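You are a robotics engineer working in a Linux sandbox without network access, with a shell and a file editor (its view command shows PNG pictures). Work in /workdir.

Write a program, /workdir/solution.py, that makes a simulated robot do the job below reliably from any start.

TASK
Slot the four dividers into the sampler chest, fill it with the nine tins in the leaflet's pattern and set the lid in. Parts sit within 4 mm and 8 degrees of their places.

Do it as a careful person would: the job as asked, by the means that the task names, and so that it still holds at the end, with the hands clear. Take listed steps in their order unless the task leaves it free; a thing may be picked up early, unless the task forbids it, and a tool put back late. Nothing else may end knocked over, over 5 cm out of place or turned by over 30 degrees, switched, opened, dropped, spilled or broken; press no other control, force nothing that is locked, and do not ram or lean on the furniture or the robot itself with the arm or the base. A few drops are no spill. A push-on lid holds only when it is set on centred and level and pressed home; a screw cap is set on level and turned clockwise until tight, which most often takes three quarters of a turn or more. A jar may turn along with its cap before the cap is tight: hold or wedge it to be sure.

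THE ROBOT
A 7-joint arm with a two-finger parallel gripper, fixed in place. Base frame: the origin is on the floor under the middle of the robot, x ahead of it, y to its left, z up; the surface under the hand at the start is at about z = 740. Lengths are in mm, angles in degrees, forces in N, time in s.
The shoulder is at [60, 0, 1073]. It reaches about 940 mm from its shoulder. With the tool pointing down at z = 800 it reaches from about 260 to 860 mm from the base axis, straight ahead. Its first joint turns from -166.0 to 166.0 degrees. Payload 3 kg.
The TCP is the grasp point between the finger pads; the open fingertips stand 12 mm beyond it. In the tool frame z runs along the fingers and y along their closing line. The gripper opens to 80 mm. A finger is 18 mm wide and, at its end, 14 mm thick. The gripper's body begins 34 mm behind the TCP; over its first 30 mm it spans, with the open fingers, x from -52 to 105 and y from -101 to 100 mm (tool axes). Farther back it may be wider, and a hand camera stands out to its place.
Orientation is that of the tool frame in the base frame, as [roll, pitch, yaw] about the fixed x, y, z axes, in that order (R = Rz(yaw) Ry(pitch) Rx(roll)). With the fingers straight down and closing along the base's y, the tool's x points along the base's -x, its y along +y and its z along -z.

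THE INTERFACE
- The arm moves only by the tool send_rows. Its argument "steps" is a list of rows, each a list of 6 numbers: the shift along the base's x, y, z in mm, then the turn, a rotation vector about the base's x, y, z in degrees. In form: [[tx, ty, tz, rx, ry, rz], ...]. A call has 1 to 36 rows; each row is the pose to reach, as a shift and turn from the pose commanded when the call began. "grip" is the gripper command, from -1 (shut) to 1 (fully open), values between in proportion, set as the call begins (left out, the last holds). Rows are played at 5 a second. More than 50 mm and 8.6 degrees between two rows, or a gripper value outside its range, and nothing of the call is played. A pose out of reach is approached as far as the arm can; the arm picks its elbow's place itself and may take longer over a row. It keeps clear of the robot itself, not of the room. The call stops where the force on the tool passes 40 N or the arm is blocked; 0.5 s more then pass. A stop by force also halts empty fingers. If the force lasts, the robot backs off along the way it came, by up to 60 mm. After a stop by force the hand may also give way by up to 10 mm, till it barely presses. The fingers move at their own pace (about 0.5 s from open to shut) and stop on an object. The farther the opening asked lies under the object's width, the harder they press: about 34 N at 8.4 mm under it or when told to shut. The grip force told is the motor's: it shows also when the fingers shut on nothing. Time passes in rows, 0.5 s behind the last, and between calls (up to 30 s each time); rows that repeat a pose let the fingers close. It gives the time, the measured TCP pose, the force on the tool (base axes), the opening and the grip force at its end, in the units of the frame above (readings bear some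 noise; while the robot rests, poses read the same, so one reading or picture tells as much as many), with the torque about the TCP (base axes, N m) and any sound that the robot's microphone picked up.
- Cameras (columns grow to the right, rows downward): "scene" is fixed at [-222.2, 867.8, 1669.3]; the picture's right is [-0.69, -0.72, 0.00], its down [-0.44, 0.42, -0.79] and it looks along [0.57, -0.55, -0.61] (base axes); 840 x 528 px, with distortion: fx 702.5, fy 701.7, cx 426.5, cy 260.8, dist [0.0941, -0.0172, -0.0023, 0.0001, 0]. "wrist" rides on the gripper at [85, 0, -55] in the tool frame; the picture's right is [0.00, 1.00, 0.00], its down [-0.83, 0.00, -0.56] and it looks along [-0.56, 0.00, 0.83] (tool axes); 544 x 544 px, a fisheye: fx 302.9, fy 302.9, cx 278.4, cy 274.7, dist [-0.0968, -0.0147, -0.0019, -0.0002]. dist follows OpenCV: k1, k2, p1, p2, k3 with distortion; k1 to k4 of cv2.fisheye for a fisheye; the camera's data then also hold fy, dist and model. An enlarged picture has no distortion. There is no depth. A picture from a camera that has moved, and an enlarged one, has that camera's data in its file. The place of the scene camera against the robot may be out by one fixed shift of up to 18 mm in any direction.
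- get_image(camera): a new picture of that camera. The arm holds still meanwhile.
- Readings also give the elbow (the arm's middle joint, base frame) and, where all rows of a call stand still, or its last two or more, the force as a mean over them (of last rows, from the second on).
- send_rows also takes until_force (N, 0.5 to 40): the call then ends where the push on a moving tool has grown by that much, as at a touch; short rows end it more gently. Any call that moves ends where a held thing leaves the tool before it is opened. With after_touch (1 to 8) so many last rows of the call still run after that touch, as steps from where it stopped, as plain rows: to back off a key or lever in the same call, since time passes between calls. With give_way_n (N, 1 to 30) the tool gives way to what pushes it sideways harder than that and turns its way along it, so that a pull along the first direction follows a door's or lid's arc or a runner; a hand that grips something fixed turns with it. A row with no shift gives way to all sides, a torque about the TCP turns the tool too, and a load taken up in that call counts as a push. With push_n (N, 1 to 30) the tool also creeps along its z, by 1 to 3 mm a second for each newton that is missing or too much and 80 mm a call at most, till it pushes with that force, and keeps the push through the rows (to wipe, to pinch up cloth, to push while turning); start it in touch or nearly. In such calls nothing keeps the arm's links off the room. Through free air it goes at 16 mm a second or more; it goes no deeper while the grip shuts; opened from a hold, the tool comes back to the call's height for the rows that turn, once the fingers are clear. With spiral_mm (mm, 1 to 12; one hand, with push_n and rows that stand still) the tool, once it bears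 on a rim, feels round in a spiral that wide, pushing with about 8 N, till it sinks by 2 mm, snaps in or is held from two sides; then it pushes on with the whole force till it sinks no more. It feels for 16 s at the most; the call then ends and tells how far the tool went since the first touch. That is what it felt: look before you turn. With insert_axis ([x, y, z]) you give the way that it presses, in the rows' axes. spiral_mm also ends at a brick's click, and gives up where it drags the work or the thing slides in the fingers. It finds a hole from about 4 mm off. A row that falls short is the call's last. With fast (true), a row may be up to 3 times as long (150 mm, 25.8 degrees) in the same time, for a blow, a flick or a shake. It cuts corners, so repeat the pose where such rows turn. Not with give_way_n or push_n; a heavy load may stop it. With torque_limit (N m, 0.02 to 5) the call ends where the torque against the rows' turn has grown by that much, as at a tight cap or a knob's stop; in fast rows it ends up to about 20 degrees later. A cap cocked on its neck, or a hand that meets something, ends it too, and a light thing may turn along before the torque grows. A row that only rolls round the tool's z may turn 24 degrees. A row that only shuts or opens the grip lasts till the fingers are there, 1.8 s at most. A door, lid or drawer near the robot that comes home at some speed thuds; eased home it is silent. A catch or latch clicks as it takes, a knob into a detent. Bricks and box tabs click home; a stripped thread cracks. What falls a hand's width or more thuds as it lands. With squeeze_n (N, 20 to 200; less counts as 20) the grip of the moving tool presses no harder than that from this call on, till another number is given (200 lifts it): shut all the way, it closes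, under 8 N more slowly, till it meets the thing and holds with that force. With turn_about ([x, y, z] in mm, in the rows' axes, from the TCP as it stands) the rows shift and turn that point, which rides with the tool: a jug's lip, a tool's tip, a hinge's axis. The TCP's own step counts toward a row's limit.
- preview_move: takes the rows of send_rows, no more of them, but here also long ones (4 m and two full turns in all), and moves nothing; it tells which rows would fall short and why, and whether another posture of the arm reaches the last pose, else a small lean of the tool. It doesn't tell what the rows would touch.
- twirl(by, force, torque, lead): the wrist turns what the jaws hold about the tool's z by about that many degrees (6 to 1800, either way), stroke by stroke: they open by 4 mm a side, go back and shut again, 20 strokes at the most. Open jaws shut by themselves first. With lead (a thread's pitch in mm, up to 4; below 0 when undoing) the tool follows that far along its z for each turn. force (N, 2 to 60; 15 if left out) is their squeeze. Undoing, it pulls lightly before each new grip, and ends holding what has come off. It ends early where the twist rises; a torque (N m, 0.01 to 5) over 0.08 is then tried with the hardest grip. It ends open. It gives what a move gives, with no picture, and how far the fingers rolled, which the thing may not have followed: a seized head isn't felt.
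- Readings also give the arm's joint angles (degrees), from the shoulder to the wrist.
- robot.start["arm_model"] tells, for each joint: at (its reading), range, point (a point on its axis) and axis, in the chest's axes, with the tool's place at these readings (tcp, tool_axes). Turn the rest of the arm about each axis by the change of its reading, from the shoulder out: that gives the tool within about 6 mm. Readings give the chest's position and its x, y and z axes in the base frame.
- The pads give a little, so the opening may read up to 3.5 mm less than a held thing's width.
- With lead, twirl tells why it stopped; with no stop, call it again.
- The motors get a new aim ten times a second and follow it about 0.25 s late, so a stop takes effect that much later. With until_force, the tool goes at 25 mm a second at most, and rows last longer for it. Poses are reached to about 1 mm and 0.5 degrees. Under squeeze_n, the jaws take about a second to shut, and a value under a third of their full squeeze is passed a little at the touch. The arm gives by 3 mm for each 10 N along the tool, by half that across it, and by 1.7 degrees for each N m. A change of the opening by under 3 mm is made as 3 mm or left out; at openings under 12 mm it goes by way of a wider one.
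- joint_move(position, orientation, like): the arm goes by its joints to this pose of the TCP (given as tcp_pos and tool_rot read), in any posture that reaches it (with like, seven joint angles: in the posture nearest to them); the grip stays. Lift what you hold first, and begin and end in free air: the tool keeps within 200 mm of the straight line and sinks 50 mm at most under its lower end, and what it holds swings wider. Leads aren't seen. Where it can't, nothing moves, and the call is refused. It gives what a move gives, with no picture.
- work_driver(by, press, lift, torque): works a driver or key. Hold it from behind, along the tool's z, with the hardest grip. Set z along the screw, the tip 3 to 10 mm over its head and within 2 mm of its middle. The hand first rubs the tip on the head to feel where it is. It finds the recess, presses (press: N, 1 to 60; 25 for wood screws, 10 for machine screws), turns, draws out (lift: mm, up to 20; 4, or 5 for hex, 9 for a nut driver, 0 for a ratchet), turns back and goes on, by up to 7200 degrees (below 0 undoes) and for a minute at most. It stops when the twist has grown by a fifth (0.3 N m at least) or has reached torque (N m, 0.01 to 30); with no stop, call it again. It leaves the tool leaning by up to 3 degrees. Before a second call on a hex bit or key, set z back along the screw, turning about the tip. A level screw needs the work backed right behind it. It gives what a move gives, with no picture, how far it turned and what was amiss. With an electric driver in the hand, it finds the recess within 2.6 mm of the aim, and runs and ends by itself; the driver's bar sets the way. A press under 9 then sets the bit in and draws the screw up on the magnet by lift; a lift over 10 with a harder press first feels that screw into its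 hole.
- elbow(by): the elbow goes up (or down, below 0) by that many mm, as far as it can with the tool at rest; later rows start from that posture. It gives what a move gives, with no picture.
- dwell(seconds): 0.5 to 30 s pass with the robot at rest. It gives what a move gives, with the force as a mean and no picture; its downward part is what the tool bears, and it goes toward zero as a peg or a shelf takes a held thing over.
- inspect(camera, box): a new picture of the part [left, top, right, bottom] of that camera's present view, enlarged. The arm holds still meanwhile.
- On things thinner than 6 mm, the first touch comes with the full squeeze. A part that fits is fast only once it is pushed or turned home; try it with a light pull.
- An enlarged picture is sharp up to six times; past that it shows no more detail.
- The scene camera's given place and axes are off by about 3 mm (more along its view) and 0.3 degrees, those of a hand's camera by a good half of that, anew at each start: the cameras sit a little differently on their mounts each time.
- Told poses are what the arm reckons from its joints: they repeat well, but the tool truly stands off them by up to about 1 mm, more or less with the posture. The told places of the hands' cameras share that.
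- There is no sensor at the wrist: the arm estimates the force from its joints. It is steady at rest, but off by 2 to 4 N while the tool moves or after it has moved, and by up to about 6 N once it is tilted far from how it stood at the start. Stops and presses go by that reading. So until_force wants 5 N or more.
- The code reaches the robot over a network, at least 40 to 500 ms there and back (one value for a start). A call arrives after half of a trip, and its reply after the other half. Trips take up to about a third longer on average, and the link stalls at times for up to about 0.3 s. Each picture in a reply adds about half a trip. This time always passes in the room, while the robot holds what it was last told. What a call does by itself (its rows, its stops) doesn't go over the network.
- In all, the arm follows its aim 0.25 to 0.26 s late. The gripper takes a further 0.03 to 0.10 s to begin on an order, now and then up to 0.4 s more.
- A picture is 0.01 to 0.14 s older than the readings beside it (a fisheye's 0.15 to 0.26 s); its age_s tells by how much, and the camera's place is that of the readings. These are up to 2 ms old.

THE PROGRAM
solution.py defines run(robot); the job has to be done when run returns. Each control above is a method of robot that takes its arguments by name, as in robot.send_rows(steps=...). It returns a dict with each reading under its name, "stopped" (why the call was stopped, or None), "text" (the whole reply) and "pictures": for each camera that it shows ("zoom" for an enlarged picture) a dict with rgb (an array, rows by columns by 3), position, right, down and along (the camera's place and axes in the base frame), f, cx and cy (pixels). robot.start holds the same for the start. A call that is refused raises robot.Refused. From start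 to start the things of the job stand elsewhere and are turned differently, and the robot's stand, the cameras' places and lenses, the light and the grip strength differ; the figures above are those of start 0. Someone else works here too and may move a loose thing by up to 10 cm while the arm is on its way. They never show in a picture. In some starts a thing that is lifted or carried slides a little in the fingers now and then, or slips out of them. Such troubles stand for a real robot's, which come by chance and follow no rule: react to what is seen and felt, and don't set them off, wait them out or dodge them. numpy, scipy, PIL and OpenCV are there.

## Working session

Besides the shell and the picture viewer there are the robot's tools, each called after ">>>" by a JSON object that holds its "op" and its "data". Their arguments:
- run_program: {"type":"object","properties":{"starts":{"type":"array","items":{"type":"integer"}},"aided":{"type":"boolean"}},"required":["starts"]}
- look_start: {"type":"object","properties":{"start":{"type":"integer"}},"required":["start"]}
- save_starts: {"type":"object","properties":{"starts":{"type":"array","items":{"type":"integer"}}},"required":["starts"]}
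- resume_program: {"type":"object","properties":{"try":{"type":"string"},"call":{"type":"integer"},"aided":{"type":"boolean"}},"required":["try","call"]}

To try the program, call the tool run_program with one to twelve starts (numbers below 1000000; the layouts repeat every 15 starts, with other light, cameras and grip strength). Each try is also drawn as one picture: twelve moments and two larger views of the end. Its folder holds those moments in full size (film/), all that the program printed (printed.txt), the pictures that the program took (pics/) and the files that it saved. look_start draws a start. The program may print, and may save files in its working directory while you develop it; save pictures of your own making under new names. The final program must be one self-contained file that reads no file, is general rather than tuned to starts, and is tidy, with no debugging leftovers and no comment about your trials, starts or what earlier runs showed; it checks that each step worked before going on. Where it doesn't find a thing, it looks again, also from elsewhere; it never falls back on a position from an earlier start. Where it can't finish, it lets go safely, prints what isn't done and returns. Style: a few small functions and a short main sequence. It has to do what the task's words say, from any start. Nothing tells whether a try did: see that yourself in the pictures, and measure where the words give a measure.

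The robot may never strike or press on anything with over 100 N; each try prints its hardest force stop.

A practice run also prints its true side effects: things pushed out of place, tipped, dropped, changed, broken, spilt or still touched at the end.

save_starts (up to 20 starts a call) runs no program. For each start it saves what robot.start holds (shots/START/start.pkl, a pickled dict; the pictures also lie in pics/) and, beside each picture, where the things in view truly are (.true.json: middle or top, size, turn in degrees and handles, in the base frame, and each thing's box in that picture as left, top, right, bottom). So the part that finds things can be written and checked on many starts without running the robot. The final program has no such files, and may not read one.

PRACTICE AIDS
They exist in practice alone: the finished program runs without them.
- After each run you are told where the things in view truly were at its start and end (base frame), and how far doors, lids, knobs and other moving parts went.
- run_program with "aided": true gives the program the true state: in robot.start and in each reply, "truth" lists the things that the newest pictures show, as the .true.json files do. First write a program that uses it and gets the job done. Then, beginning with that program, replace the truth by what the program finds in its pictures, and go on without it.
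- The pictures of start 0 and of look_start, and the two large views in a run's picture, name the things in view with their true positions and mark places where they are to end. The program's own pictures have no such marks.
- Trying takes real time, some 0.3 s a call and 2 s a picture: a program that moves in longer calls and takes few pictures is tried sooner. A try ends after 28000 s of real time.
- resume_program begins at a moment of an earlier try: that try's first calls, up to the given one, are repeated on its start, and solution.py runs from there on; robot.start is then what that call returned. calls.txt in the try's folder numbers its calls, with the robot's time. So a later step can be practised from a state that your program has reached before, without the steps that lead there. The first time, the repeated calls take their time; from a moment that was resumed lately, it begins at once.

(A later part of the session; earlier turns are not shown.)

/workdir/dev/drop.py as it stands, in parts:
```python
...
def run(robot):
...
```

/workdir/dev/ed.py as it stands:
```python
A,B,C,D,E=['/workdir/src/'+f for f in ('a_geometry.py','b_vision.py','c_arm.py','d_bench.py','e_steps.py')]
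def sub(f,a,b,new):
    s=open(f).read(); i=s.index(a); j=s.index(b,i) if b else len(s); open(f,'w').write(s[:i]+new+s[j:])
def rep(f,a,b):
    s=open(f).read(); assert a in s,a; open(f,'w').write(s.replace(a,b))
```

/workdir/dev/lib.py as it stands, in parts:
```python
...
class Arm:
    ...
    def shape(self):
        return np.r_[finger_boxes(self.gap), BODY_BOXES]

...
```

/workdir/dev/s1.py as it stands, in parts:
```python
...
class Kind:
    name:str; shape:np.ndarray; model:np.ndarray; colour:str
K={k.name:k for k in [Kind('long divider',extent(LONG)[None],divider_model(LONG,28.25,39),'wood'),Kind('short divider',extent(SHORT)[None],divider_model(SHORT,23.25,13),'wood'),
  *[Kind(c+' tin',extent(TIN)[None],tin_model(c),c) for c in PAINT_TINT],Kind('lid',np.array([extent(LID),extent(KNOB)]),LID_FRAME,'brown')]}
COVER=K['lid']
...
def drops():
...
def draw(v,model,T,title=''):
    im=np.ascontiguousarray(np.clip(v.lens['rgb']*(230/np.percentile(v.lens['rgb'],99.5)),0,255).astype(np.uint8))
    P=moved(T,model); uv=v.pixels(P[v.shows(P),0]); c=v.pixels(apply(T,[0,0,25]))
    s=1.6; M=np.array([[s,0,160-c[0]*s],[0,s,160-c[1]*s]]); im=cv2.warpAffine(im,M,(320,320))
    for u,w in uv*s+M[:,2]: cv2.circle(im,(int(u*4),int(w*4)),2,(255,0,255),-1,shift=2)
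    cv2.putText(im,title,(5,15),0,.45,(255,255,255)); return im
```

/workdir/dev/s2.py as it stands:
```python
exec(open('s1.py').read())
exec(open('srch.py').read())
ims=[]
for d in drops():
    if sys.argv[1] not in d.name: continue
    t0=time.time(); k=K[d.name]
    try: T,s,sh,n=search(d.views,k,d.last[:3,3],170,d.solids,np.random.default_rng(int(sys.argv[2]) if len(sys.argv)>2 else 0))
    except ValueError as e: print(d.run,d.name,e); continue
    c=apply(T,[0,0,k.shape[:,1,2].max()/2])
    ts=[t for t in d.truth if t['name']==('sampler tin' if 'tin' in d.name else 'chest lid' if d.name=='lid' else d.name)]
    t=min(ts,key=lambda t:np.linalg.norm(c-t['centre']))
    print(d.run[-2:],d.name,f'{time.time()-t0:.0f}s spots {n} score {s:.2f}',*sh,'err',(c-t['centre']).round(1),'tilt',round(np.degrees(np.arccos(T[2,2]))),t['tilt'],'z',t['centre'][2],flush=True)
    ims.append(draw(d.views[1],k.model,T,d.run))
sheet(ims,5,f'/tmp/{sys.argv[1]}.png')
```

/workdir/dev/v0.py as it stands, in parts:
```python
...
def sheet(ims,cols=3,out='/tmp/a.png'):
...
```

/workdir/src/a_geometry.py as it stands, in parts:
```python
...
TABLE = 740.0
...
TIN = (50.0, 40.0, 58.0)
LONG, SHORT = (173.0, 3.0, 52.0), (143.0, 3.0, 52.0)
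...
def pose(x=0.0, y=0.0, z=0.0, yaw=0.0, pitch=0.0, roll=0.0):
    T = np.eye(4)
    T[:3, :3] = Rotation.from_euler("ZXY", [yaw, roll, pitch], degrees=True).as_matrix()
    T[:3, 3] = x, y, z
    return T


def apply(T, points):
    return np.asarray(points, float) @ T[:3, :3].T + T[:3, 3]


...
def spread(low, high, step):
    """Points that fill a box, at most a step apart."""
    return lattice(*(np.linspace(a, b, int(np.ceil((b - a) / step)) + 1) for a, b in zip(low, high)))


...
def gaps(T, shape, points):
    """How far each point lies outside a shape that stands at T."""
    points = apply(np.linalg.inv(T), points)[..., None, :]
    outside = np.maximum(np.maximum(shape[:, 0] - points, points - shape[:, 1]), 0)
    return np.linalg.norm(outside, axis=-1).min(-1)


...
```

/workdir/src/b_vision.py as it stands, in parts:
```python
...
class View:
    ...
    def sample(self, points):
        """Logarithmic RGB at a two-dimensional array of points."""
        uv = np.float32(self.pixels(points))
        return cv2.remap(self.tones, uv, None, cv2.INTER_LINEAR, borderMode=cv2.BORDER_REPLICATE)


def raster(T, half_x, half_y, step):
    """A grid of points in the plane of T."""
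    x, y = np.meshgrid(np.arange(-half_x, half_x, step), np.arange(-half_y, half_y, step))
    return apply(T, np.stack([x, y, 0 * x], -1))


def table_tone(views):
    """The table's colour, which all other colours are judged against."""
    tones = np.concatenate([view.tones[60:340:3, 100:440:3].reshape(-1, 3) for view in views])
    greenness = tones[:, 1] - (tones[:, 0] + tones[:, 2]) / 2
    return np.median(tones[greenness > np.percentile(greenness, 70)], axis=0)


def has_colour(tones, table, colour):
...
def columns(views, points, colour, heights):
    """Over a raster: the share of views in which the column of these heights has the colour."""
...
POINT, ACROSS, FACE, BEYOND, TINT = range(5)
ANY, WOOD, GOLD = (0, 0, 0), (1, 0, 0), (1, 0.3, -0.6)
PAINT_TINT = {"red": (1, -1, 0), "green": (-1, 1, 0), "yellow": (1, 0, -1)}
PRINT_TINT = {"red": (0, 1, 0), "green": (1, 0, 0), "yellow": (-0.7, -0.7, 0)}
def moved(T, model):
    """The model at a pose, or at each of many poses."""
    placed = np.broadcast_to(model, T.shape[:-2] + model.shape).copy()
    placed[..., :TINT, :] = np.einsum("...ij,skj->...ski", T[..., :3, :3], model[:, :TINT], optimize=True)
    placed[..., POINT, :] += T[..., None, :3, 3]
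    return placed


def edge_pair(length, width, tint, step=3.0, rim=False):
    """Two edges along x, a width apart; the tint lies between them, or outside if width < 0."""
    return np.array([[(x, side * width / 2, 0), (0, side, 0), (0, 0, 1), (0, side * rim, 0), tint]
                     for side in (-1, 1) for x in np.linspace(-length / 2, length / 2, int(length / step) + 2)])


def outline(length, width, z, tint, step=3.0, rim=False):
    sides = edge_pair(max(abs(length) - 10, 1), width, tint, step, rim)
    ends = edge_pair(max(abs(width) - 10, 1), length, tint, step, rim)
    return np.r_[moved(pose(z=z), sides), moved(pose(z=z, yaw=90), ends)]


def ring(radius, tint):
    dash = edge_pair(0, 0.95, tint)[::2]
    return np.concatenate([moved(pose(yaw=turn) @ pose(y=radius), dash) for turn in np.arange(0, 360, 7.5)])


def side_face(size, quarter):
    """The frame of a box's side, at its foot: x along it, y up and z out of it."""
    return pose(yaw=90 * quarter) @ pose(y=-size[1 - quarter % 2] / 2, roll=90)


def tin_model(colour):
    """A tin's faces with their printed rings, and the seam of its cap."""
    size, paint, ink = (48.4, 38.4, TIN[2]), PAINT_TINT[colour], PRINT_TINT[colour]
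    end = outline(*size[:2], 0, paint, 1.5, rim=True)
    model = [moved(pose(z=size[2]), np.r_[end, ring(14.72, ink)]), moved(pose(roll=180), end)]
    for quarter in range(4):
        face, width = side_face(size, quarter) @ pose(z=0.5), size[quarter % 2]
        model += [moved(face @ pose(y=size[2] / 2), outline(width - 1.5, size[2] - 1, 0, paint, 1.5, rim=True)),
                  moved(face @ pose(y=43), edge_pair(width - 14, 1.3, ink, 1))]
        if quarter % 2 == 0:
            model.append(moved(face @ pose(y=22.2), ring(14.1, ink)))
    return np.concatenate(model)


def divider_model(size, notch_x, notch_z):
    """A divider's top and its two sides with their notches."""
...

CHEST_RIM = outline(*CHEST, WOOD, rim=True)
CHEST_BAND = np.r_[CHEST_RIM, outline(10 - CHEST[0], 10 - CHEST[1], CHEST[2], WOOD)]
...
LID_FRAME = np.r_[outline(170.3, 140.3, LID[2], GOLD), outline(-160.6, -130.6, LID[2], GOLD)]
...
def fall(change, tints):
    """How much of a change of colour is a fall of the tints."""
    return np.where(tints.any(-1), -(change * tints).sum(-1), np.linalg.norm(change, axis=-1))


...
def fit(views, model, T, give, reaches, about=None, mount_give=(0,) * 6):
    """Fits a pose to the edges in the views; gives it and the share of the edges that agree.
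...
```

View /tmp/a.png

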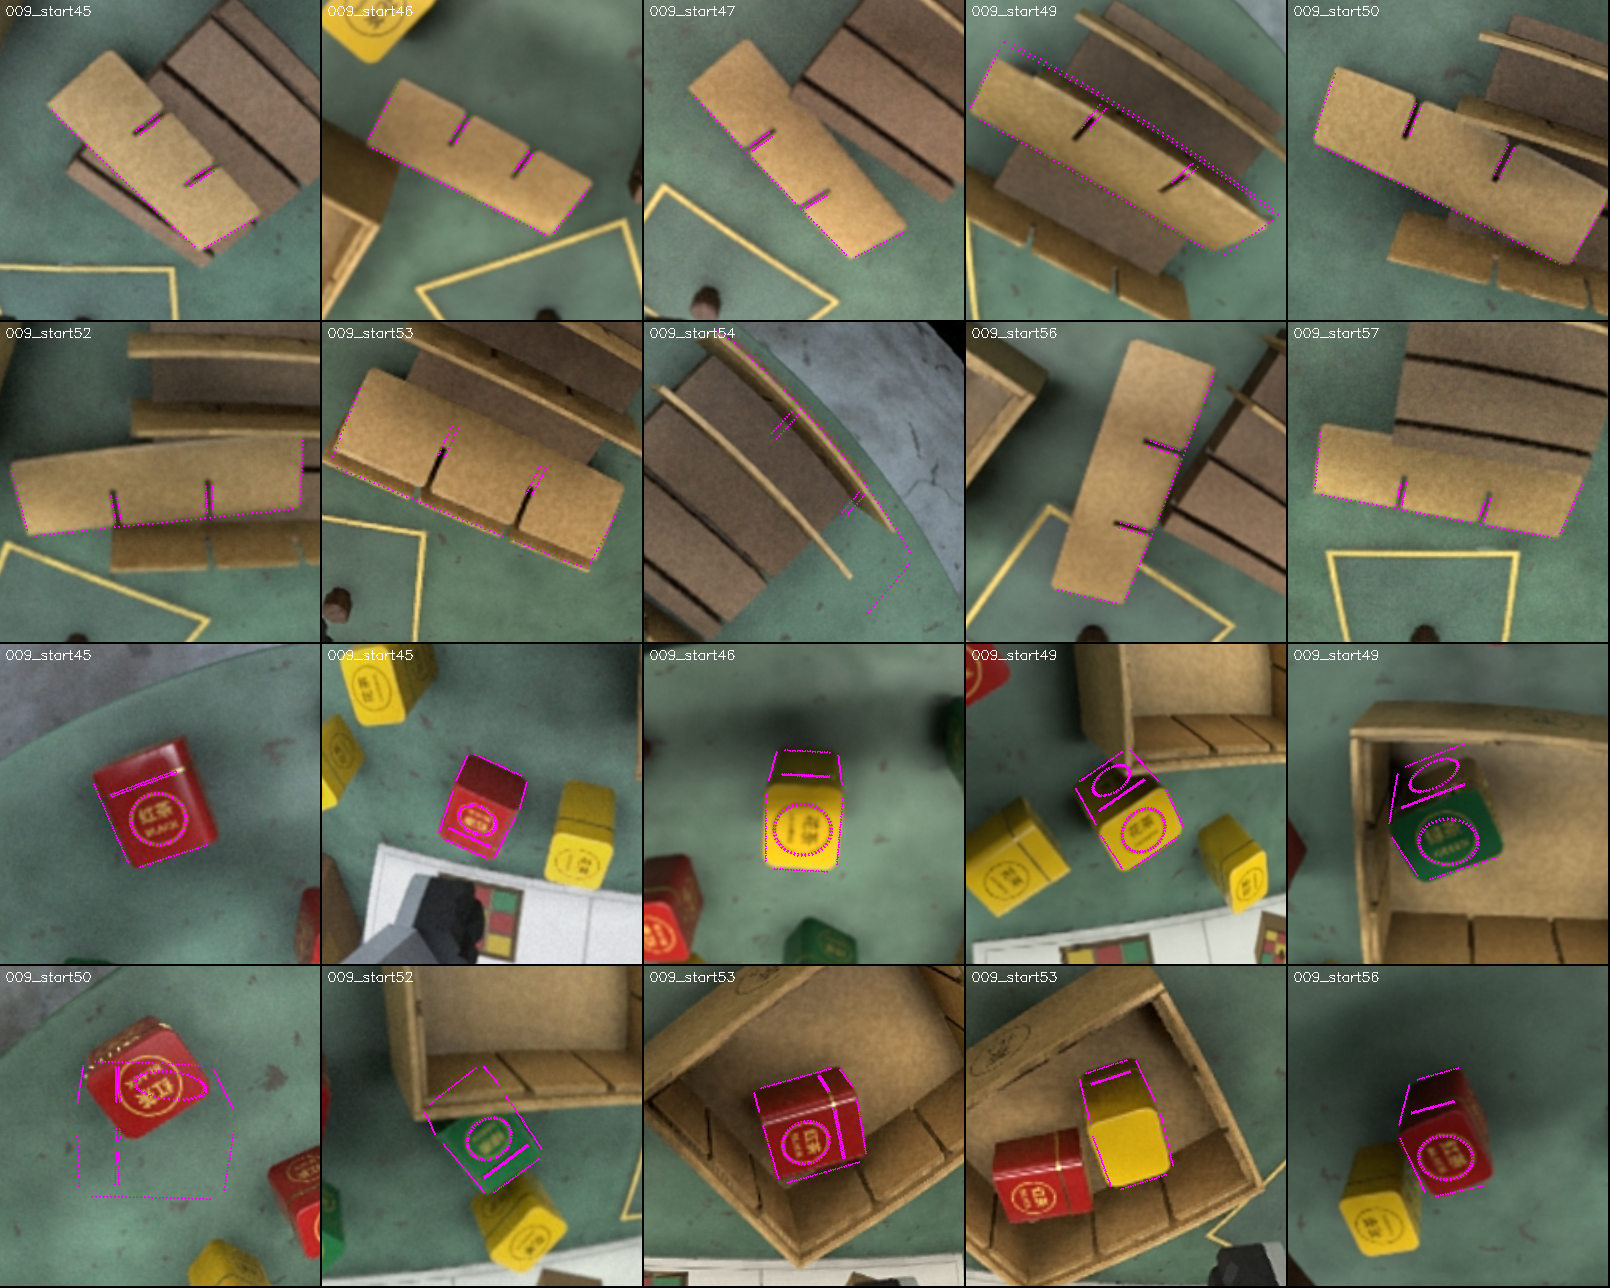

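```bash
cd /workdir && PYTHONPATH=dev python3 - <<'E'
from ed import *
sub(B,"def tin_model(colour):","CHEST_RIM =",'''def tin_outline(colour):
    size, paint = (48.4, 38.4, TIN[2]), PAINT_TINT[colour]
    end = outline(*size[:2], 0, paint, 1.5, rim=True)
    sides = [moved(side_face(size, quarter), outline(size[quarter % 2] - 1.5, size[2] - 1, 0, paint, 1.5, rim=True))
             for quarter in range(4)]
    return np.concatenate([moved(pose(z=size[2]), end), moved(pose(roll=180), end)] + sides)


def tin_marks(colour):
    """The rings printed on a tin's top and wide sides, and the seam of its cap."""
    ink, sides = PRINT_TINT[colour], [side_face(TIN, quarter) @ pose(z=-0.3) for quarter in range(4)]
    return np.concatenate([moved(pose(z=TIN[2]), ring(14.72, ink))]
                          + [moved(side @ pose(y=-6.8), ring(14.1, ink)) for side in sides[::2]]
                          + [moved(side @ pose(y=14), edge_pair(26, 1.3, ink, 1)) for side in sides])


def divider_outline(size):
    side = outline(size[0], size[2], 0, (1.5, 0, -1))
    return np.concatenate([moved(side_face(size, quarter), side) for quarter in (0, 2)])


def divider_marks(size, notch_x, notch_y):
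    """A divider's narrow top, and the notches in its sides."""
    notch = moved(pose(yaw=90), edge_pair(18, -3.6, WOOD, 2))
    return np.concatenate([outline(*size, WOOD), moved(pose(z=size[2], yaw=90), edge_pair(1, size[0], WOOD, 0.3))]
                          + [moved(side_face(size, quarter) @ pose(x, notch_y), notch)
                             for quarter in (0, 2) for x in (-notch_x, notch_x)])


''')
sub(B,"def side_face","def tin_outline",'''def side_face(size, quarter):
    """The frame in the middle of a box's side: x along it, y up and z out of it."""
    return pose(yaw=90 * quarter) @ pose(0, -size[1 - quarter % 2] / 2, size[2] / 2, roll=90)


''')
rep(A,'''def apply(T''','''def pivoted(turns, pivots, places):
    """Many poses: each has its turn and brings its pivot point to its place."""
    poses = np.tile(np.eye(4), (len(turns), 1, 1))
    poses[:, :3, :3], poses[:, :3, 3] = turns.as_matrix(), places - turns.apply(pivots)
    return poses


def apply(T''')
s=open('dev/s1.py').read()
s=s.replace("model:np.ndarray; colour:str","outline:np.ndarray; marks:np.ndarray; colour:str\n    @property\n    def model(s): return np.r_[s.outline,s.marks]")
s=s.replace("divider_model(LONG,28.25,39)","divider_outline(LONG),divider_marks(LONG,28.25,13)").replace("divider_model(SHORT,23.25,13)","divider_outline(SHORT),divider_marks(SHORT,23.25,-13)").replace("tin_model(c)","tin_outline(c),tin_marks(c)").replace("LID_FRAME,'brown'","LID_FRAME,LID_FRAME[:0],'brown'")
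open('dev/s1.py','w').write(s)
E
cd dev; cat > srch.py <<'E'
def likeness(views, table, kind, poses, reach):
    model = kind.outline[np.linspace(0, len(kind.outline) - 1, 60).astype(int)]
    placed, agreeing, shown = moved(poses, model), 0, 15
    for view in views:
        core, inner, outer = (view.sample(placed[..., POINT, :] + way * placed[..., ACROSS, :]) for way in (-reach - 3, -reach, reach))
        edges = np.clip(fall(outer - inner, model[:, TINT]) / 0.3, -0.5, 1) * (has_colour(core, table, kind.colour) | (kind is COVER))
        shows = view.shows(placed)
        agreeing, shown = agreeing + (edges * shows).sum(1), shown + shows.sum(1)
    return agreeing / shown

def search(views, kind, around, radius, solids, rng):
    table, box = table_tone(views), kind.shape[0]
    middle = np.array([0, 0, kind.shape[:, 1, 2].max() / 2])
    grid = raster(pose(*around[:2], TABLE), radius, radius, 4)
    space = np.array([grid + [0, 0, z] for z in range(2, 110, 4)])
    taken = np.any([gaps(T, shape + [(-3, -3, -2), (3, 3, -2)], space) == 0 for T, shape in solids], 0)
    spots = space[~taken & (np.array([columns(views, layer, kind.colour, [0]) for layer in space]) > 0.7)]
    probes = spread(*(box.mean(0) + (box - box.mean(0)) * 0.8), 25)
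    cube = Rotation.create_group("O")
    def score(poses, reach):
        poses[:, 2, 3] += np.maximum(TABLE - 1 - poses[:, 2, 3] - (box * poses[:, None, 2, :3]).min(1).sum(1), 0)
        points = np.einsum("nij,pj->npi", poses[:, :3, :3], probes) + poses[:, None, :3, 3]
        cells = np.round((points - space[0, 0, 0]) / 4).astype(int)[..., ::-1].clip(0, np.subtract(taken.shape, 1))
        return likeness(views, table, kind, poses, reach) - taken[tuple(np.moveaxis(cells, -1, 0))].mean(1)
    count = N
    turns = (Rotation.from_rotvec(rng.normal(size=(count, 3)) * rng.choice([0, 0.4], (count, 1)))
             * Rotation.from_euler("z", rng.uniform(0, 7, (count, 1))) * cube[rng.integers(24, size=count)])
    poses = pivoted(turns, middle, rng.choice(spots, count))
    for reach, keep in SCHED:
        poses = poses[np.argsort(-score(poses, reach))[:keep]]
        scores = score(poses, reach)
        for _ in range(STEPS):
            nudge = rng.normal(size=(keep, 6)) * reach * rng.choice([0, 0.4, 1.5], (keep, 6))
            pivots = rng.choice(kind.outline[:, POINT], keep)
            tried = poses @ pivoted(Rotation.from_rotvec(nudge[:, 3:] / np.linalg.norm(box[1] * (1 - np.eye(3)), axis=1)), pivots, pivots + nudge[:, :3])
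            new = score(tried, reach)
            better = new > scores
            poses[better], scores[better] = tried[better], new[better]
    T = poses[scores.argmax()]
    options = [T @ F for F in pivoted(cube, middle, middle) if np.abs(np.abs(F[:3,:3]) @ np.ptp(box, axis=0) - np.ptp(box, axis=0)).max() < 20]
    fits = [fit(views, kind.model, P, (3, 3, 3, 4, 4, 4), (6, 3), about=P @ pose(*middle)) for P in options]
    fits.sort(key=lambda f: -f[1])
    return fits[0][0], scores.max(), [round(f[1],2) for f in fits[:6:2]], len(spots)
N=30000; STEPS=30; SCHED=((7,1500),(4,600),(2.5,200),(1.5,40))
E
(OMP_NUM_THREADS=1 python3 s2.py divider > /tmp/o1 2>&1 &  OMP_NUM_THREADS=1 python3 s2.py lid > /tmp/o2 2>&1;  OMP_NUM_THREADS=1 python3 s2.py green >> /tmp/o2 2>&1; wait); cat /tmp/o1 /tmp/o2
```

```text
45 short divider 16s spots 17788 score 0.75 0.8 0.49 err [ 0.2 -0.1  0.6] tilt 89 90 z 763.0
46 short divider 18s spots 20642 score 0.76 0.73 0.42 err [ 0.4 -0.1  0.3] tilt 88 90 z 741.0
47 long divider 17s spots 7505 score 0.84 0.7 0.51 err [-0.  -0.2 -0.3] tilt 89 90 z 741.0
49 long divider 15s spots 9782 score 0.50 0.37 0.36 err [-3.5 -4.7  6.3] tilt 115 55 z 775.0
50 long divider 14s spots 11221 score 0.78 0.71 0.5 err [-0.   0.8 -0.1] tilt 89 88 z 761.0
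52 long divider 14s spots 39468 score 0.61 0.64 0.46 err [0.5 0.2 0.6] tilt 92 90 z 763.0
53 long divider 13s spots 8982 score 0.54 0.36 0.32 err [4.  5.3 3.8] tilt 110 55 z 775.0
54 long divider 14s spots 21808 score 0.50 0.54 0.38 err [ 0.8 -0.1  6.4] tilt 178 0 z 766.0
56 long divider 13s spots 37355 score 0.82 0.72 0.56 err [ 0.2 -0.4 -0.4] tilt 90 91 z 745.0
57 long divider 13s spots 11985 score 0.76 0.82 0.57 err [0.1 0.  0.6] tilt 92 90 z 741.0
45 lid 19s spots 47865 score 0.43 0.5 0.12 err [-112.5 -135.4  121. ] tilt 83 0 z 755.0
49 lid 19s spots 30094 score 0.38 0.46 0.08 err [  76.  -176.2   76.8] tilt 92 0 z 755.0
53 lid 19s spots 14278 score 0.89 0.98 0.0 err [ 0.5 -0.2 -0.1] tilt 0 0 z 755.0
56 lid 16s spots 42458 score 0.45 0.71 0.09 err [ 104.9 -141.1  107.5] tilt 92 1 z 757.0
57 lid 15s spots 44394 score 0.38 0.59 0.06 err [-147.4  -31.2   25.2] tilt 80 29 z 794.0
49 green tin 15s spots 425 score 0.34 0.33 0.31 0.27 err [-3.5 -3.5  0.7] tilt 13 0 z 774.0
52 green tin 14s spots 1493 score 0.45 0.47 0.41 0.34 err [0.  0.1 0.5] tilt 90 90 z 760.0
```

```bash
cd /workdir/dev && cat > s4.py <<'E'
exec(open('s1.py').read()); exec(open('srch.py').read())
ims=[]
for d in drops():
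    if 'divider' not in d.name or d.run[-2:] not in('49','53','54'): continue
    k=K[d.name]; table=table_tone(d.views)
    t=min([t for t in d.truth if t['name']==d.name],key=lambda t:-t['tilt']*100+t['centre'][2])
    P=np.array([pose(*t['centre'],t['yaw'],roll=s*t['tilt'])@pose(z=-26) for s in(1,-1)])
    sc=[likeness(d.views,table,k,P,r) for r in(7,4,2.5,1.5)]; T=P[sc[1].argmax()]
    print(d.run,t,np.max(sc,1),fit(d.views,k.model,T,(3,3,3,4,4,4),(6,3),about=T@pose(z=26))[1])
    ims+=[draw(v,k.model,T) for v in d.views]
sheet(ims,4)
E
python3 s4.py
```

```text
009_start49 {'name': 'long divider', 'centre': [90.0, 640.0, 775.0], 'size': [173.0, 3.0, 52.0], 'yaw': -36.0, 'tilt': 55, 'foot_top_z': [759.0, 792.0]} [0.75 0.67 0.61 0.51] 0.5816733067729084
009_start53 {'name': 'long divider', 'centre': [159.0, 707.0, 775.0], 'size': [173.0, 3.0, 52.0], 'yaw': -35.0, 'tilt': 55, 'foot_top_z': [759.0, 792.0]} [0.79 0.62 0.57 0.43] 0.548804780876494
009_start54 {'name': 'long divider', 'centre': [146.0, 603.0, 766.0], 'size': [173.0, 3.0, 52.0], 'yaw': -46.0, 'tilt': 0, 'foot_top_z': [740.0, 792.0]} [0.64 0.51 0.38 0.27] 0.5389888603256212
```

View /tmp/a.png

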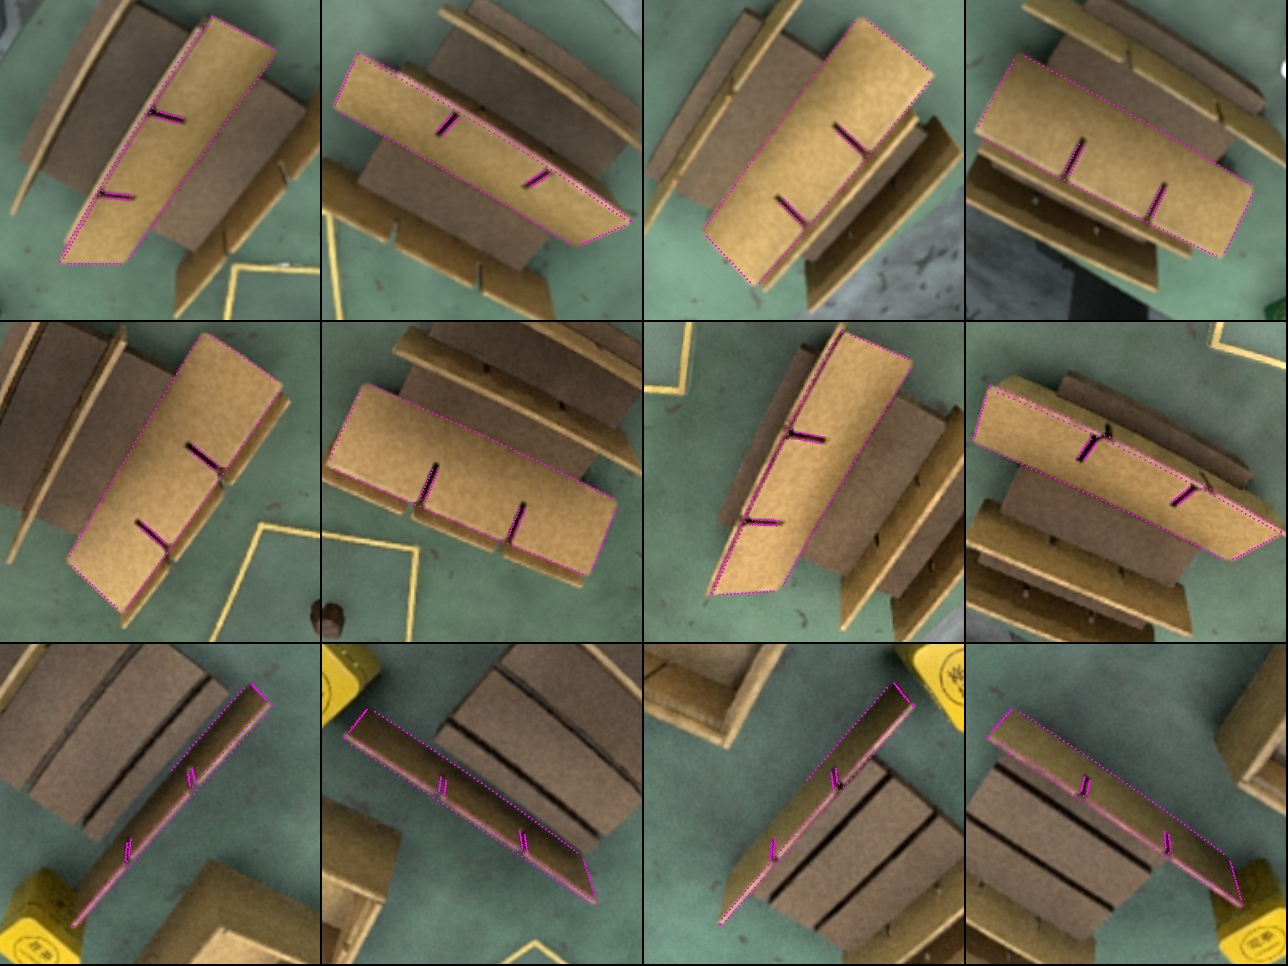

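```bash
cd /workdir; ls; wc -l src/*.py dev/*.py; cat build.sh; cat src/a_geometry.py
```

```text
build.sh
dev
mont.py
old
pics
runs
shots
solution.py
src
start0
   133 src/a_geometry.py
   262 src/b_vision.py
   141 src/c_arm.py
   155 src/d_bench.py
   313 src/e_steps.py
    34 dev/base.py
    48 dev/base2.py
    48 dev/drop.py
    20 dev/drops.py
     5 dev/ed.py
  1012 dev/keep_008.py
    25 dev/ld.py
   948 dev/lib.py
    41 dev/s1.py
    14 dev/s2.py
    12 dev/s3.py
    11 dev/s4.py
    21 dev/slides.py
    44 dev/srch.py
    21 dev/t1.py
    27 dev/t10.py
    28 dev/t11.py
     8 dev/t12.py
    24 dev/t13.py
    20 dev/t14.py
    19 dev/t15.py
     8 dev/t16.py
     9 dev/t17.py
     4 dev/t18.py
     8 dev/t2.py
    10 dev/t20.py
    30 dev/t21.py
    17 dev/t22.py
    19 dev/t3.py
    19 dev/t4.py
    15 dev/t5.py
    24 dev/t6.py
    30 dev/t7.py
    19 dev/t8.py
    24 dev/t9.py
    64 dev/trace.py
    67 dev/v0.py
  3801 total
#!/bin/sh
cd /workdir
python3 - "$@" <<'PY'
import glob,sys,re
s='\n\n\n'.join(open(f).read().strip('\n') for f in sorted(glob.glob('src/?_*.py')))+'\n'
open('dev/lib.py','w').write(s)
open('solution.py','w').write(s+(open('dev/trace.py').read() if 'dev' in sys.argv else ''))
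print(len(s.splitlines()),'lines')
PY
"""Assembles the tea sampler chest: four dividers, nine tins in the leaflet's pattern, the lid.

Poses are 4x4 matrices in the base frame (mm, degrees). A part's frame lies in the middle of its
foot, x along its length and z up. The hand's frame lies at the TCP, with z back along the
fingers, y along their closing line and x pointing away from the hand camera.
Shapes are arrays of boxes, each given by its lowest and its highest corner.
"""
import itertools
from dataclasses import dataclass

import cv2
import numpy as np
from scipy import fft, ndimage, spatial
from scipy.spatial.transform import Rotation

TABLE = 740.0
SHOULDER = np.array([60.0, 0.0, 1073.0])

CHEST = (184.3, 154.3, 72.0)
CHEST_WALL, CHEST_FLOOR, CHEST_LEDGE = 5.0, 5.0, 66.0
CELL_PITCH = (56.5, 46.5)
TIN = (50.0, 40.0, 58.0)
LONG, SHORT = (173.0, 3.0, 52.0), (143.0, 3.0, 52.0)
RACK, RACK_FLOOR = (120.0, 150.0, 22.0), 8.0
LID, KNOB = (173.0, 143.0, 4.0), (25.0, 25.0, 30.0)
SHEET, SHEET_LEAN = (423.0, 303.0), 30.0


class Mishap(Exception):
    """A step did not go as planned; the text says what was seen or felt."""


# ---------------------------------------------------------------- poses and shapes

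def pose(x=0.0, y=0.0, z=0.0, yaw=0.0, pitch=0.0, roll=0.0):
    T = np.eye(4)
    T[:3, :3] = Rotation.from_euler("ZXY", [yaw, roll, pitch], degrees=True).as_matrix()
    T[:3, 3] = x, y, z
    return T


def pivoted(turns, pivots, places):
    """Many poses: each has its turn and brings its pivot point to its place."""
    poses = np.tile(np.eye(4), (len(turns), 1, 1))
    poses[:, :3, :3], poses[:, :3, 3] = turns.as_matrix(), places - turns.apply(pivots)
    return poses


def apply(T, points):
    return np.asarray(points, float) @ T[:3, :3].T + T[:3, 3]


def between(A, B):
    """Pose B as seen from pose A."""
    return np.linalg.inv(A) @ B


def shifted(T, x=0.0, y=0.0, z=0.0):
    return pose(x, y, z) @ T


def blend(A, B, share):
    """The pose this share of the straight way from A to B."""
    D = between(A, B)
    D[:3, :3] = Rotation.from_rotvec(Rotation.from_matrix(D[:3, :3]).as_rotvec() * share).as_matrix()
    D[:3, 3] *= share
    return A @ D


def apart(A, B):
    """Distance and angle between two poses."""
    D = between(A, B)
    return np.linalg.norm(D[:3, 3]), np.degrees(Rotation.from_matrix(D[:3, :3]).magnitude())


def near(A, B, distance, angle):
    return bool(np.all(np.less(apart(A, B), (distance, angle))))


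def upright(T):
    return T[2, 2] > 0.997


def bearing(point):
    return np.degrees(np.arctan2(point[1] - SHOULDER[1], point[0] - SHOULDER[0]))


def radial(distance, direction, z):
    """A pose at this distance and bearing from the arm's first joint, facing outward."""
    return pose(*SHOULDER[:2], z, direction) @ pose(distance)


def lattice(xs, ys, zs):
    return np.stack(np.meshgrid(xs, ys, zs, indexing="ij"), -1).reshape(-1, 3).astype(float)


def spread(low, high, step):
    """Points that fill a box, at most a step apart."""
    return lattice(*(np.linspace(a, b, int(np.ceil((b - a) / step)) + 1) for a, b in zip(low, high)))


def extent(size, margin=0.0):
    """The box of a part in its own frame."""
    x, y = size[0] / 2 + margin, size[1] / 2 + margin
    return np.array([(-x, -y, 0), (x, y, size[2])])


def gaps(T, shape, points):
    """How far each point lies outside a shape that stands at T."""
    points = apply(np.linalg.inv(T), points)[..., None, :]
    outside = np.maximum(np.maximum(shape[:, 0] - points, points - shape[:, 1]), 0)
    return np.linalg.norm(outside, axis=-1).min(-1)


def lowest(T, shape):
    return T[2, 3] + (shape * T[2, :3]).min(1).sum(1).min()


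def above(T, shape, height):
    """T moved up or down until the shape's lowest corner is at this height."""
    return shifted(T, z=height - lowest(T, shape))


def upper_side(T, shape):
    """Points on those faces of a shape that look upward."""
    points = apply(T, np.concatenate([spread(*box, 9) for box in shape]))
    return points[gaps(T, shape, points + [0, 0, 1]) > 0.3]


def clearance(T, shape, obstacles):
    """Least distance from a shape to the obstacle points; it may just touch the table."""
    nearby = obstacles[np.abs(obstacles - T[:3, 3]).max(1) < 260]
    return gaps(T, shape, nearby).min(initial=lowest(T, shape) - TABLE + 10)
```

```bash
cd /workdir; cat src/b_vision.py
```

```text
# ---------------------------------------------------------------- pictures

CAMERA, CAMERA_TILT = pose(-85, 0, 55), 34.2


class View:
    """A picture of the hand camera; mount corrects the camera's told seat on the hand."""

    def __init__(self, picture, hand, mount):
        self.lens, self.mount, self.seat = picture, mount, hand @ CAMERA
        axes = np.array([picture["right"], picture["down"], picture["along"]]).T
        told = pose(*picture["position"])
        told[:3, :3] = Rotation.from_matrix(axes).as_matrix()
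        self.optics = between(self.seat, told)
        self.tones = np.log(picture["rgb"].astype(np.float32) + 8)
        self.clear = np.zeros(self.tones.shape[:2], np.uint8)
        self.clear[2:-2, 2:-2] = 1

    def pixels(self, points):
        q = apply(np.linalg.inv(self.seat @ self.mount @ self.optics), points)
        xy = q[..., :2] / np.maximum(q[..., 2:], 1e-3)
        if self.lens.get("model") == "fisheye":
            r = np.sqrt(xy[..., :1] ** 2 + xy[..., 1:] ** 2 + 1e-12)
            angle = np.arctan(r)
            xy = xy * angle * np.polyval([*self.lens["dist"][::-1], 1], angle ** 2) / r
        return np.clip(xy * self.lens["f"] + [self.lens["cx"] - 0.5, self.lens["cy"] - 0.5], -9999, 9999)

    def hide(self, points):
        """Marks what lies behind the hull of these points as out of sight."""
        cv2.fillConvexPoly(self.clear, cv2.convexHull(np.int32(self.pixels(points))), 0)

    def sees(self, points):
        """Which points lie in the picture, inside the lens circle and clear of the hand."""
        x, y, z = np.moveaxis(apply(np.linalg.inv(self.seat @ pose(pitch=-CAMERA_TILT)), points), -1, 0)
        column, row = np.moveaxis(np.int32(self.pixels(points)).clip(0, len(self.clear) - 1), -1, 0)
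        return (self.clear[row, column] > 0) & (np.hypot(x, y) < -1.7 * z) & (x < -0.85 * z)

    def shows(self, model):
        """Which samples of an edge model are in sight and turned to the camera."""
        sight = self.seat[:3, 3] - model[..., POINT, :]
        front, beyond = ((model[..., face, :] * sight).sum(-1) for face in (FACE, BEYOND))
        return (front > 0.25 * np.linalg.norm(sight, axis=-1)) & (beyond <= 0) & self.sees(model[..., POINT, :])

    def sample(self, points):
        """Logarithmic RGB at a two-dimensional array of points."""
        uv = np.float32(self.pixels(points))
        return cv2.remap(self.tones, uv, None, cv2.INTER_LINEAR, borderMode=cv2.BORDER_REPLICATE)


def raster(T, half_x, half_y, step):
    """A grid of points in the plane of T."""
    x, y = np.meshgrid(np.arange(-half_x, half_x, step), np.arange(-half_y, half_y, step))
    return apply(T, np.stack([x, y, 0 * x], -1))


def table_tone(views):
    """The table's colour, which all other colours are judged against."""
    tones = np.concatenate([view.tones[60:340:3, 100:440:3].reshape(-1, 3) for view in views])
    greenness = tones[:, 1] - (tones[:, 0] + tones[:, 2]) / 2
    return np.median(tones[greenness > np.percentile(greenness, 70)], axis=0)


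def has_colour(tones, table, colour):
    red, green, blue = np.moveaxis(tones - table, -1, 0)
    warm, cool = red - green, blue - green
    return {"red": (warm > 0.62) & (cool > 0.25 - 0.65 * warm),
            "yellow": (warm > 0.15) & (warm < 0.65) & (cool < -0.7),
            "green": (warm < -0.12) & (cool < -0.1),
            "brown": (warm > 0.3) & (cool < 0.02),
            "wood": (warm > 0.2) & (warm < 0.6) & (cool < -0.12) & (cool > -0.65),
            "table": (np.abs(warm) < 0.1) & (np.abs(cool) < 0.1),
            "white": (green > 0.3) & (warm > 0.08) & (cool > -0.05)}[colour]


def columns(views, points, colour, heights):
    """Over a raster: the share of views in which the column of these heights has the colour."""
    table, votes, count = table_tone(views), 0, 0
    for view in views:
        layers = [points + [0, 0, height] for height in heights]
        hits = np.mean([has_colour(view.sample(layer), table, colour) for layer in layers], 0)
        seen = view.sees(layers[0]) & view.sees(layers[-1])
        votes, count = votes + seen * (hits > 0.7), count + seen
    return votes / np.maximum(count, 1)


# ---------------------------------------------------------------- edge models
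# A model is an array of edge samples, each of five vectors: its point, the way across the edge,
# the normal of its face, that of the face beyond the edge (which has to be out of sight; zero for
# print), and the tint that falls off across the edge (zero where any change of colour counts).

POINT, ACROSS, FACE, BEYOND, TINT = range(5)
ANY, WOOD, GOLD = (0, 0, 0), (1, 0, 0), (1, 0.3, -0.6)
PAINT_TINT = {"red": (1, -1, 0), "green": (-1, 1, 0), "yellow": (1, 0, -1)}
PRINT_TINT = {"red": (0, 1, 0), "green": (1, 0, 0), "yellow": (-0.7, -0.7, 0)}


def moved(T, model):
    """The model at a pose, or at each of many poses."""
    placed = np.broadcast_to(model, T.shape[:-2] + model.shape).copy()
    placed[..., :TINT, :] = np.einsum("...ij,skj->...ski", T[..., :3, :3], model[:, :TINT], optimize=True)
    placed[..., POINT, :] += T[..., None, :3, 3]
    return placed


def edge_pair(length, width, tint, step=3.0, rim=False):
    """Two edges along x, a width apart; the tint lies between them, or outside if width < 0."""
    return np.array([[(x, side * width / 2, 0), (0, side, 0), (0, 0, 1), (0, side * rim, 0), tint]
                     for side in (-1, 1) for x in np.linspace(-length / 2, length / 2, int(length / step) + 2)])


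def outline(length, width, z, tint, step=3.0, rim=False):
    sides = edge_pair(max(abs(length) - 10, 1), width, tint, step, rim)
    ends = edge_pair(max(abs(width) - 10, 1), length, tint, step, rim)
    return np.r_[moved(pose(z=z), sides), moved(pose(z=z, yaw=90), ends)]


def ring(radius, tint):
    dash = edge_pair(0, 0.95, tint)[::2]
    return np.concatenate([moved(pose(yaw=turn) @ pose(y=radius), dash) for turn in np.arange(0, 360, 7.5)])


def side_face(size, quarter):
    """The frame in the middle of a box's side: x along it, y up and z out of it."""
    return pose(yaw=90 * quarter) @ pose(0, -size[1 - quarter % 2] / 2, size[2] / 2, roll=90)


def tin_outline(colour):
    size, paint = (48.4, 38.4, TIN[2]), PAINT_TINT[colour]
    end = outline(*size[:2], 0, paint, 1.5, rim=True)
    sides = [moved(side_face(size, quarter), outline(size[quarter % 2] - 1.5, size[2] - 1, 0, paint, 1.5, rim=True))
             for quarter in range(4)]
    return np.concatenate([moved(pose(z=size[2]), end), moved(pose(roll=180), end)] + sides)


def tin_marks(colour):
    """The rings printed on a tin's top and wide sides, and the seam of its cap."""
    ink, sides = PRINT_TINT[colour], [side_face(TIN, quarter) @ pose(z=-0.3) for quarter in range(4)]
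    return np.concatenate([moved(pose(z=TIN[2]), ring(14.72, ink))]
                          + [moved(side @ pose(y=-6.8), ring(14.1, ink)) for side in sides[::2]]
                          + [moved(side @ pose(y=14), edge_pair(26, 1.3, ink, 1)) for side in sides])


def divider_outline(size):
    side = outline(size[0], size[2], 0, (1.5, 0, -1))
    return np.concatenate([moved(side_face(size, quarter), side) for quarter in (0, 2)])


def divider_marks(size, notch_x, notch_y):
    """A divider's narrow top, and the notches in its sides."""
    notch = moved(pose(yaw=90), edge_pair(18, -3.6, WOOD, 2))
    return np.concatenate([outline(*size, WOOD), moved(pose(z=size[2], yaw=90), edge_pair(1, size[0], WOOD, 0.3))]
                          + [moved(side_face(size, quarter) @ pose(x, notch_y), notch)
                             for quarter in (0, 2) for x in (-notch_x, notch_x)])


CHEST_RIM = outline(*CHEST, WOOD, rim=True)
CHEST_BAND = np.r_[CHEST_RIM, outline(10 - CHEST[0], 10 - CHEST[1], CHEST[2], WOOD)]
RACK_RIM = outline(*RACK, (1, -1, 0), rim=True)
LID_FRAME = np.r_[outline(170.3, 140.3, LID[2], GOLD), outline(-160.6, -130.6, LID[2], GOLD)]
SHEET_FACE = pose(roll=90 - SHEET_LEAN) @ pose(y=SHEET[1] / 2)
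SHEET_BORDER = moved(SHEET_FACE, outline(*SHEET, 0, (0.4, 0.2, 0.4), step=6))


# ---------------------------------------------------------------- matching and fitting

def slope_field(views, points, tint):
    """Direction of the tint's fall over a raster as complex numbers, averaged over the views."""
    total, count = 0, 1e-3
    for view in views:
        tone = cv2.GaussianBlur(view.sample(points) @ np.float32(tint), (0, 0), 0.8)
        dy, dx = np.gradient(-tone)
        seen = ndimage.binary_erosion(view.sees(points), iterations=2)
        total = total + seen * (dx + 1j * dy) / (np.hypot(dx, dy) + 0.03)
        count = count + seen
    return total / np.maximum(count, 1)


def match(views, model, T, half_x, half_y, step, yaws=(0,)):
    """Searches the plane of T for a flat model; gives the best pose and its score (0 to 1)."""
    size = np.linalg.norm(model[:, POINT, :2], axis=1).max() + 2 * step
    points = raster(T @ pose(z=model[0, POINT, 2]), half_x + size, half_y + size, step)
    shape = [fft.next_fast_len(n) for n in points.shape[:2]]
    tints, kinds = np.unique(model[:, TINT], axis=0, return_inverse=True)
    fields = fft.fft2(np.complex64([slope_field(views, points, tint) for tint in tints]), shape)
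    rim, best = int(size / step), (-1.0, T)
    for yaw in yaws:
        turned = moved(pose(yaw=yaw), model)
        cells = np.round(turned[:, POINT, 1::-1] / step).astype(int)
        kernels = np.zeros_like(fields)
        np.add.at(kernels, (kinds.ravel(), *cells.T), turned[:, ACROSS] @ [1, 1j, 0])
        scores = fft.ifft2((fields * fft.fft2(kernels).conj()).sum(0)).real / len(model)
        scores = scores[rim:points.shape[0] - rim, rim:points.shape[1] - rim]
        row, column = np.unravel_index(scores.argmax(), scores.shape)
        if scores[row, column] > best[0]:
            x, y = apply(np.linalg.inv(T), points[row + rim, column + rim])[:2]
            best = float(scores[row, column]), T @ pose(x, y, 0, yaw)
    return best[1], best[0]


def fall(change, tints):
    """How much of a change of colour is a fall of the tints."""
    return np.where(tints.any(-1), -(change * tints).sum(-1), np.linalg.norm(change, axis=-1))


def find_edges(view, model, reach):
    """Looks across each edge sample; gives the offsets and strengths of the edges there."""
    offsets = np.linspace(-reach, reach, 41)
    points = model[:, None, POINT] + offsets[:, None] * model[:, None, ACROSS]
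    pixel = np.linalg.norm(np.diff(view.pixels(points[:, 19:21]), axis=1), axis=-1)
    blur = np.clip(0.9 / (np.median(pixel) + 1e-9), 1, 5)
    change = ndimage.gaussian_filter1d(view.sample(points), blur, 1, order=1, mode="nearest")
    slopes = fall(change, model[:, None, TINT])
    peak = (slopes * (1 - 0.3 * (offsets / reach) ** 2)).argmax(1).clip(1, 39)
    before, at, after = (slopes[np.arange(len(model)), peak + k] for k in (-1, 0, 1))
    fine = np.clip((after - before) / (4 * at - 2 * before - 2 * after + 1e-9), -1, 1)
    return offsets[peak] + fine * reach / 20, np.where((peak > 1) & (peak < 39), at * blur * 2.5, 0)


def edge_errors(view, model, T, reach):
    """Finds the model's edges; gives a function of the pose that tells how far off they lie."""
    placed = moved(T, model)
    shown = view.shows(placed)
    offset, strength = find_edges(view, placed, reach)
    found = shown & (strength > 0.04)
    across, along = placed[found, ACROSS], np.cross(placed[found, ACROSS], placed[found, FACE])
    point = placed[found, POINT] + offset[found, None] * across
    uv = view.pixels(point)
    normal = (view.pixels(point + 0.1 * along) - uv) @ [[0, 1], [-1, 0]]
    normal /= np.abs(((view.pixels(point + 0.1 * across) - uv) * normal).sum(1))[:, None] * 10 + 1e-9
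    return lambda P: ((view.pixels(apply(P, model[found, POINT])) - uv) * normal).sum(1), shown.sum()


def fit(views, model, T, give, reaches, about=None, mount_give=(0,) * 6):
    """Fits a pose to the edges in the views; gives it and the share of the edges that agree.

    give is how far each of the six pose numbers may plausibly be off, in the frame about.
    With mount_give the camera's seat on the hand is fitted as well.
    """
    about = T if about is None else about
    local, mount = between(about, T), views[0].mount
    scale = np.r_[give, mount_give]

    def posed(x):
        for view in views:
            view.mount = mount @ pose(*(x * scale)[6:])
        return about @ pose(*(x * scale)[:6]) @ local

    x, free = np.zeros(12), np.eye(12)[scale > 0]
    for reach in reaches:
        measures, shown = zip(*(edge_errors(view, model, posed(x), reach) for view in views))

        def errors(x):
            P = posed(x)
            return np.concatenate([measure(P) for measure in measures]) / reach

        for _ in range(4):
            error = errors(x)
            slopes = np.array([errors(x + 0.01 * step) - error for step in free]) / 0.01
            weighted = slopes / (1 + (5 * error) ** 2)
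            x -= np.linalg.solve(weighted @ slopes.T + np.eye(len(free)), weighted @ error + free @ x) @ free
    agreeing = (np.abs(errors(x)) < 1 / 3).sum()
    return posed(x), agreeing / max(sum(shown), 40)
```

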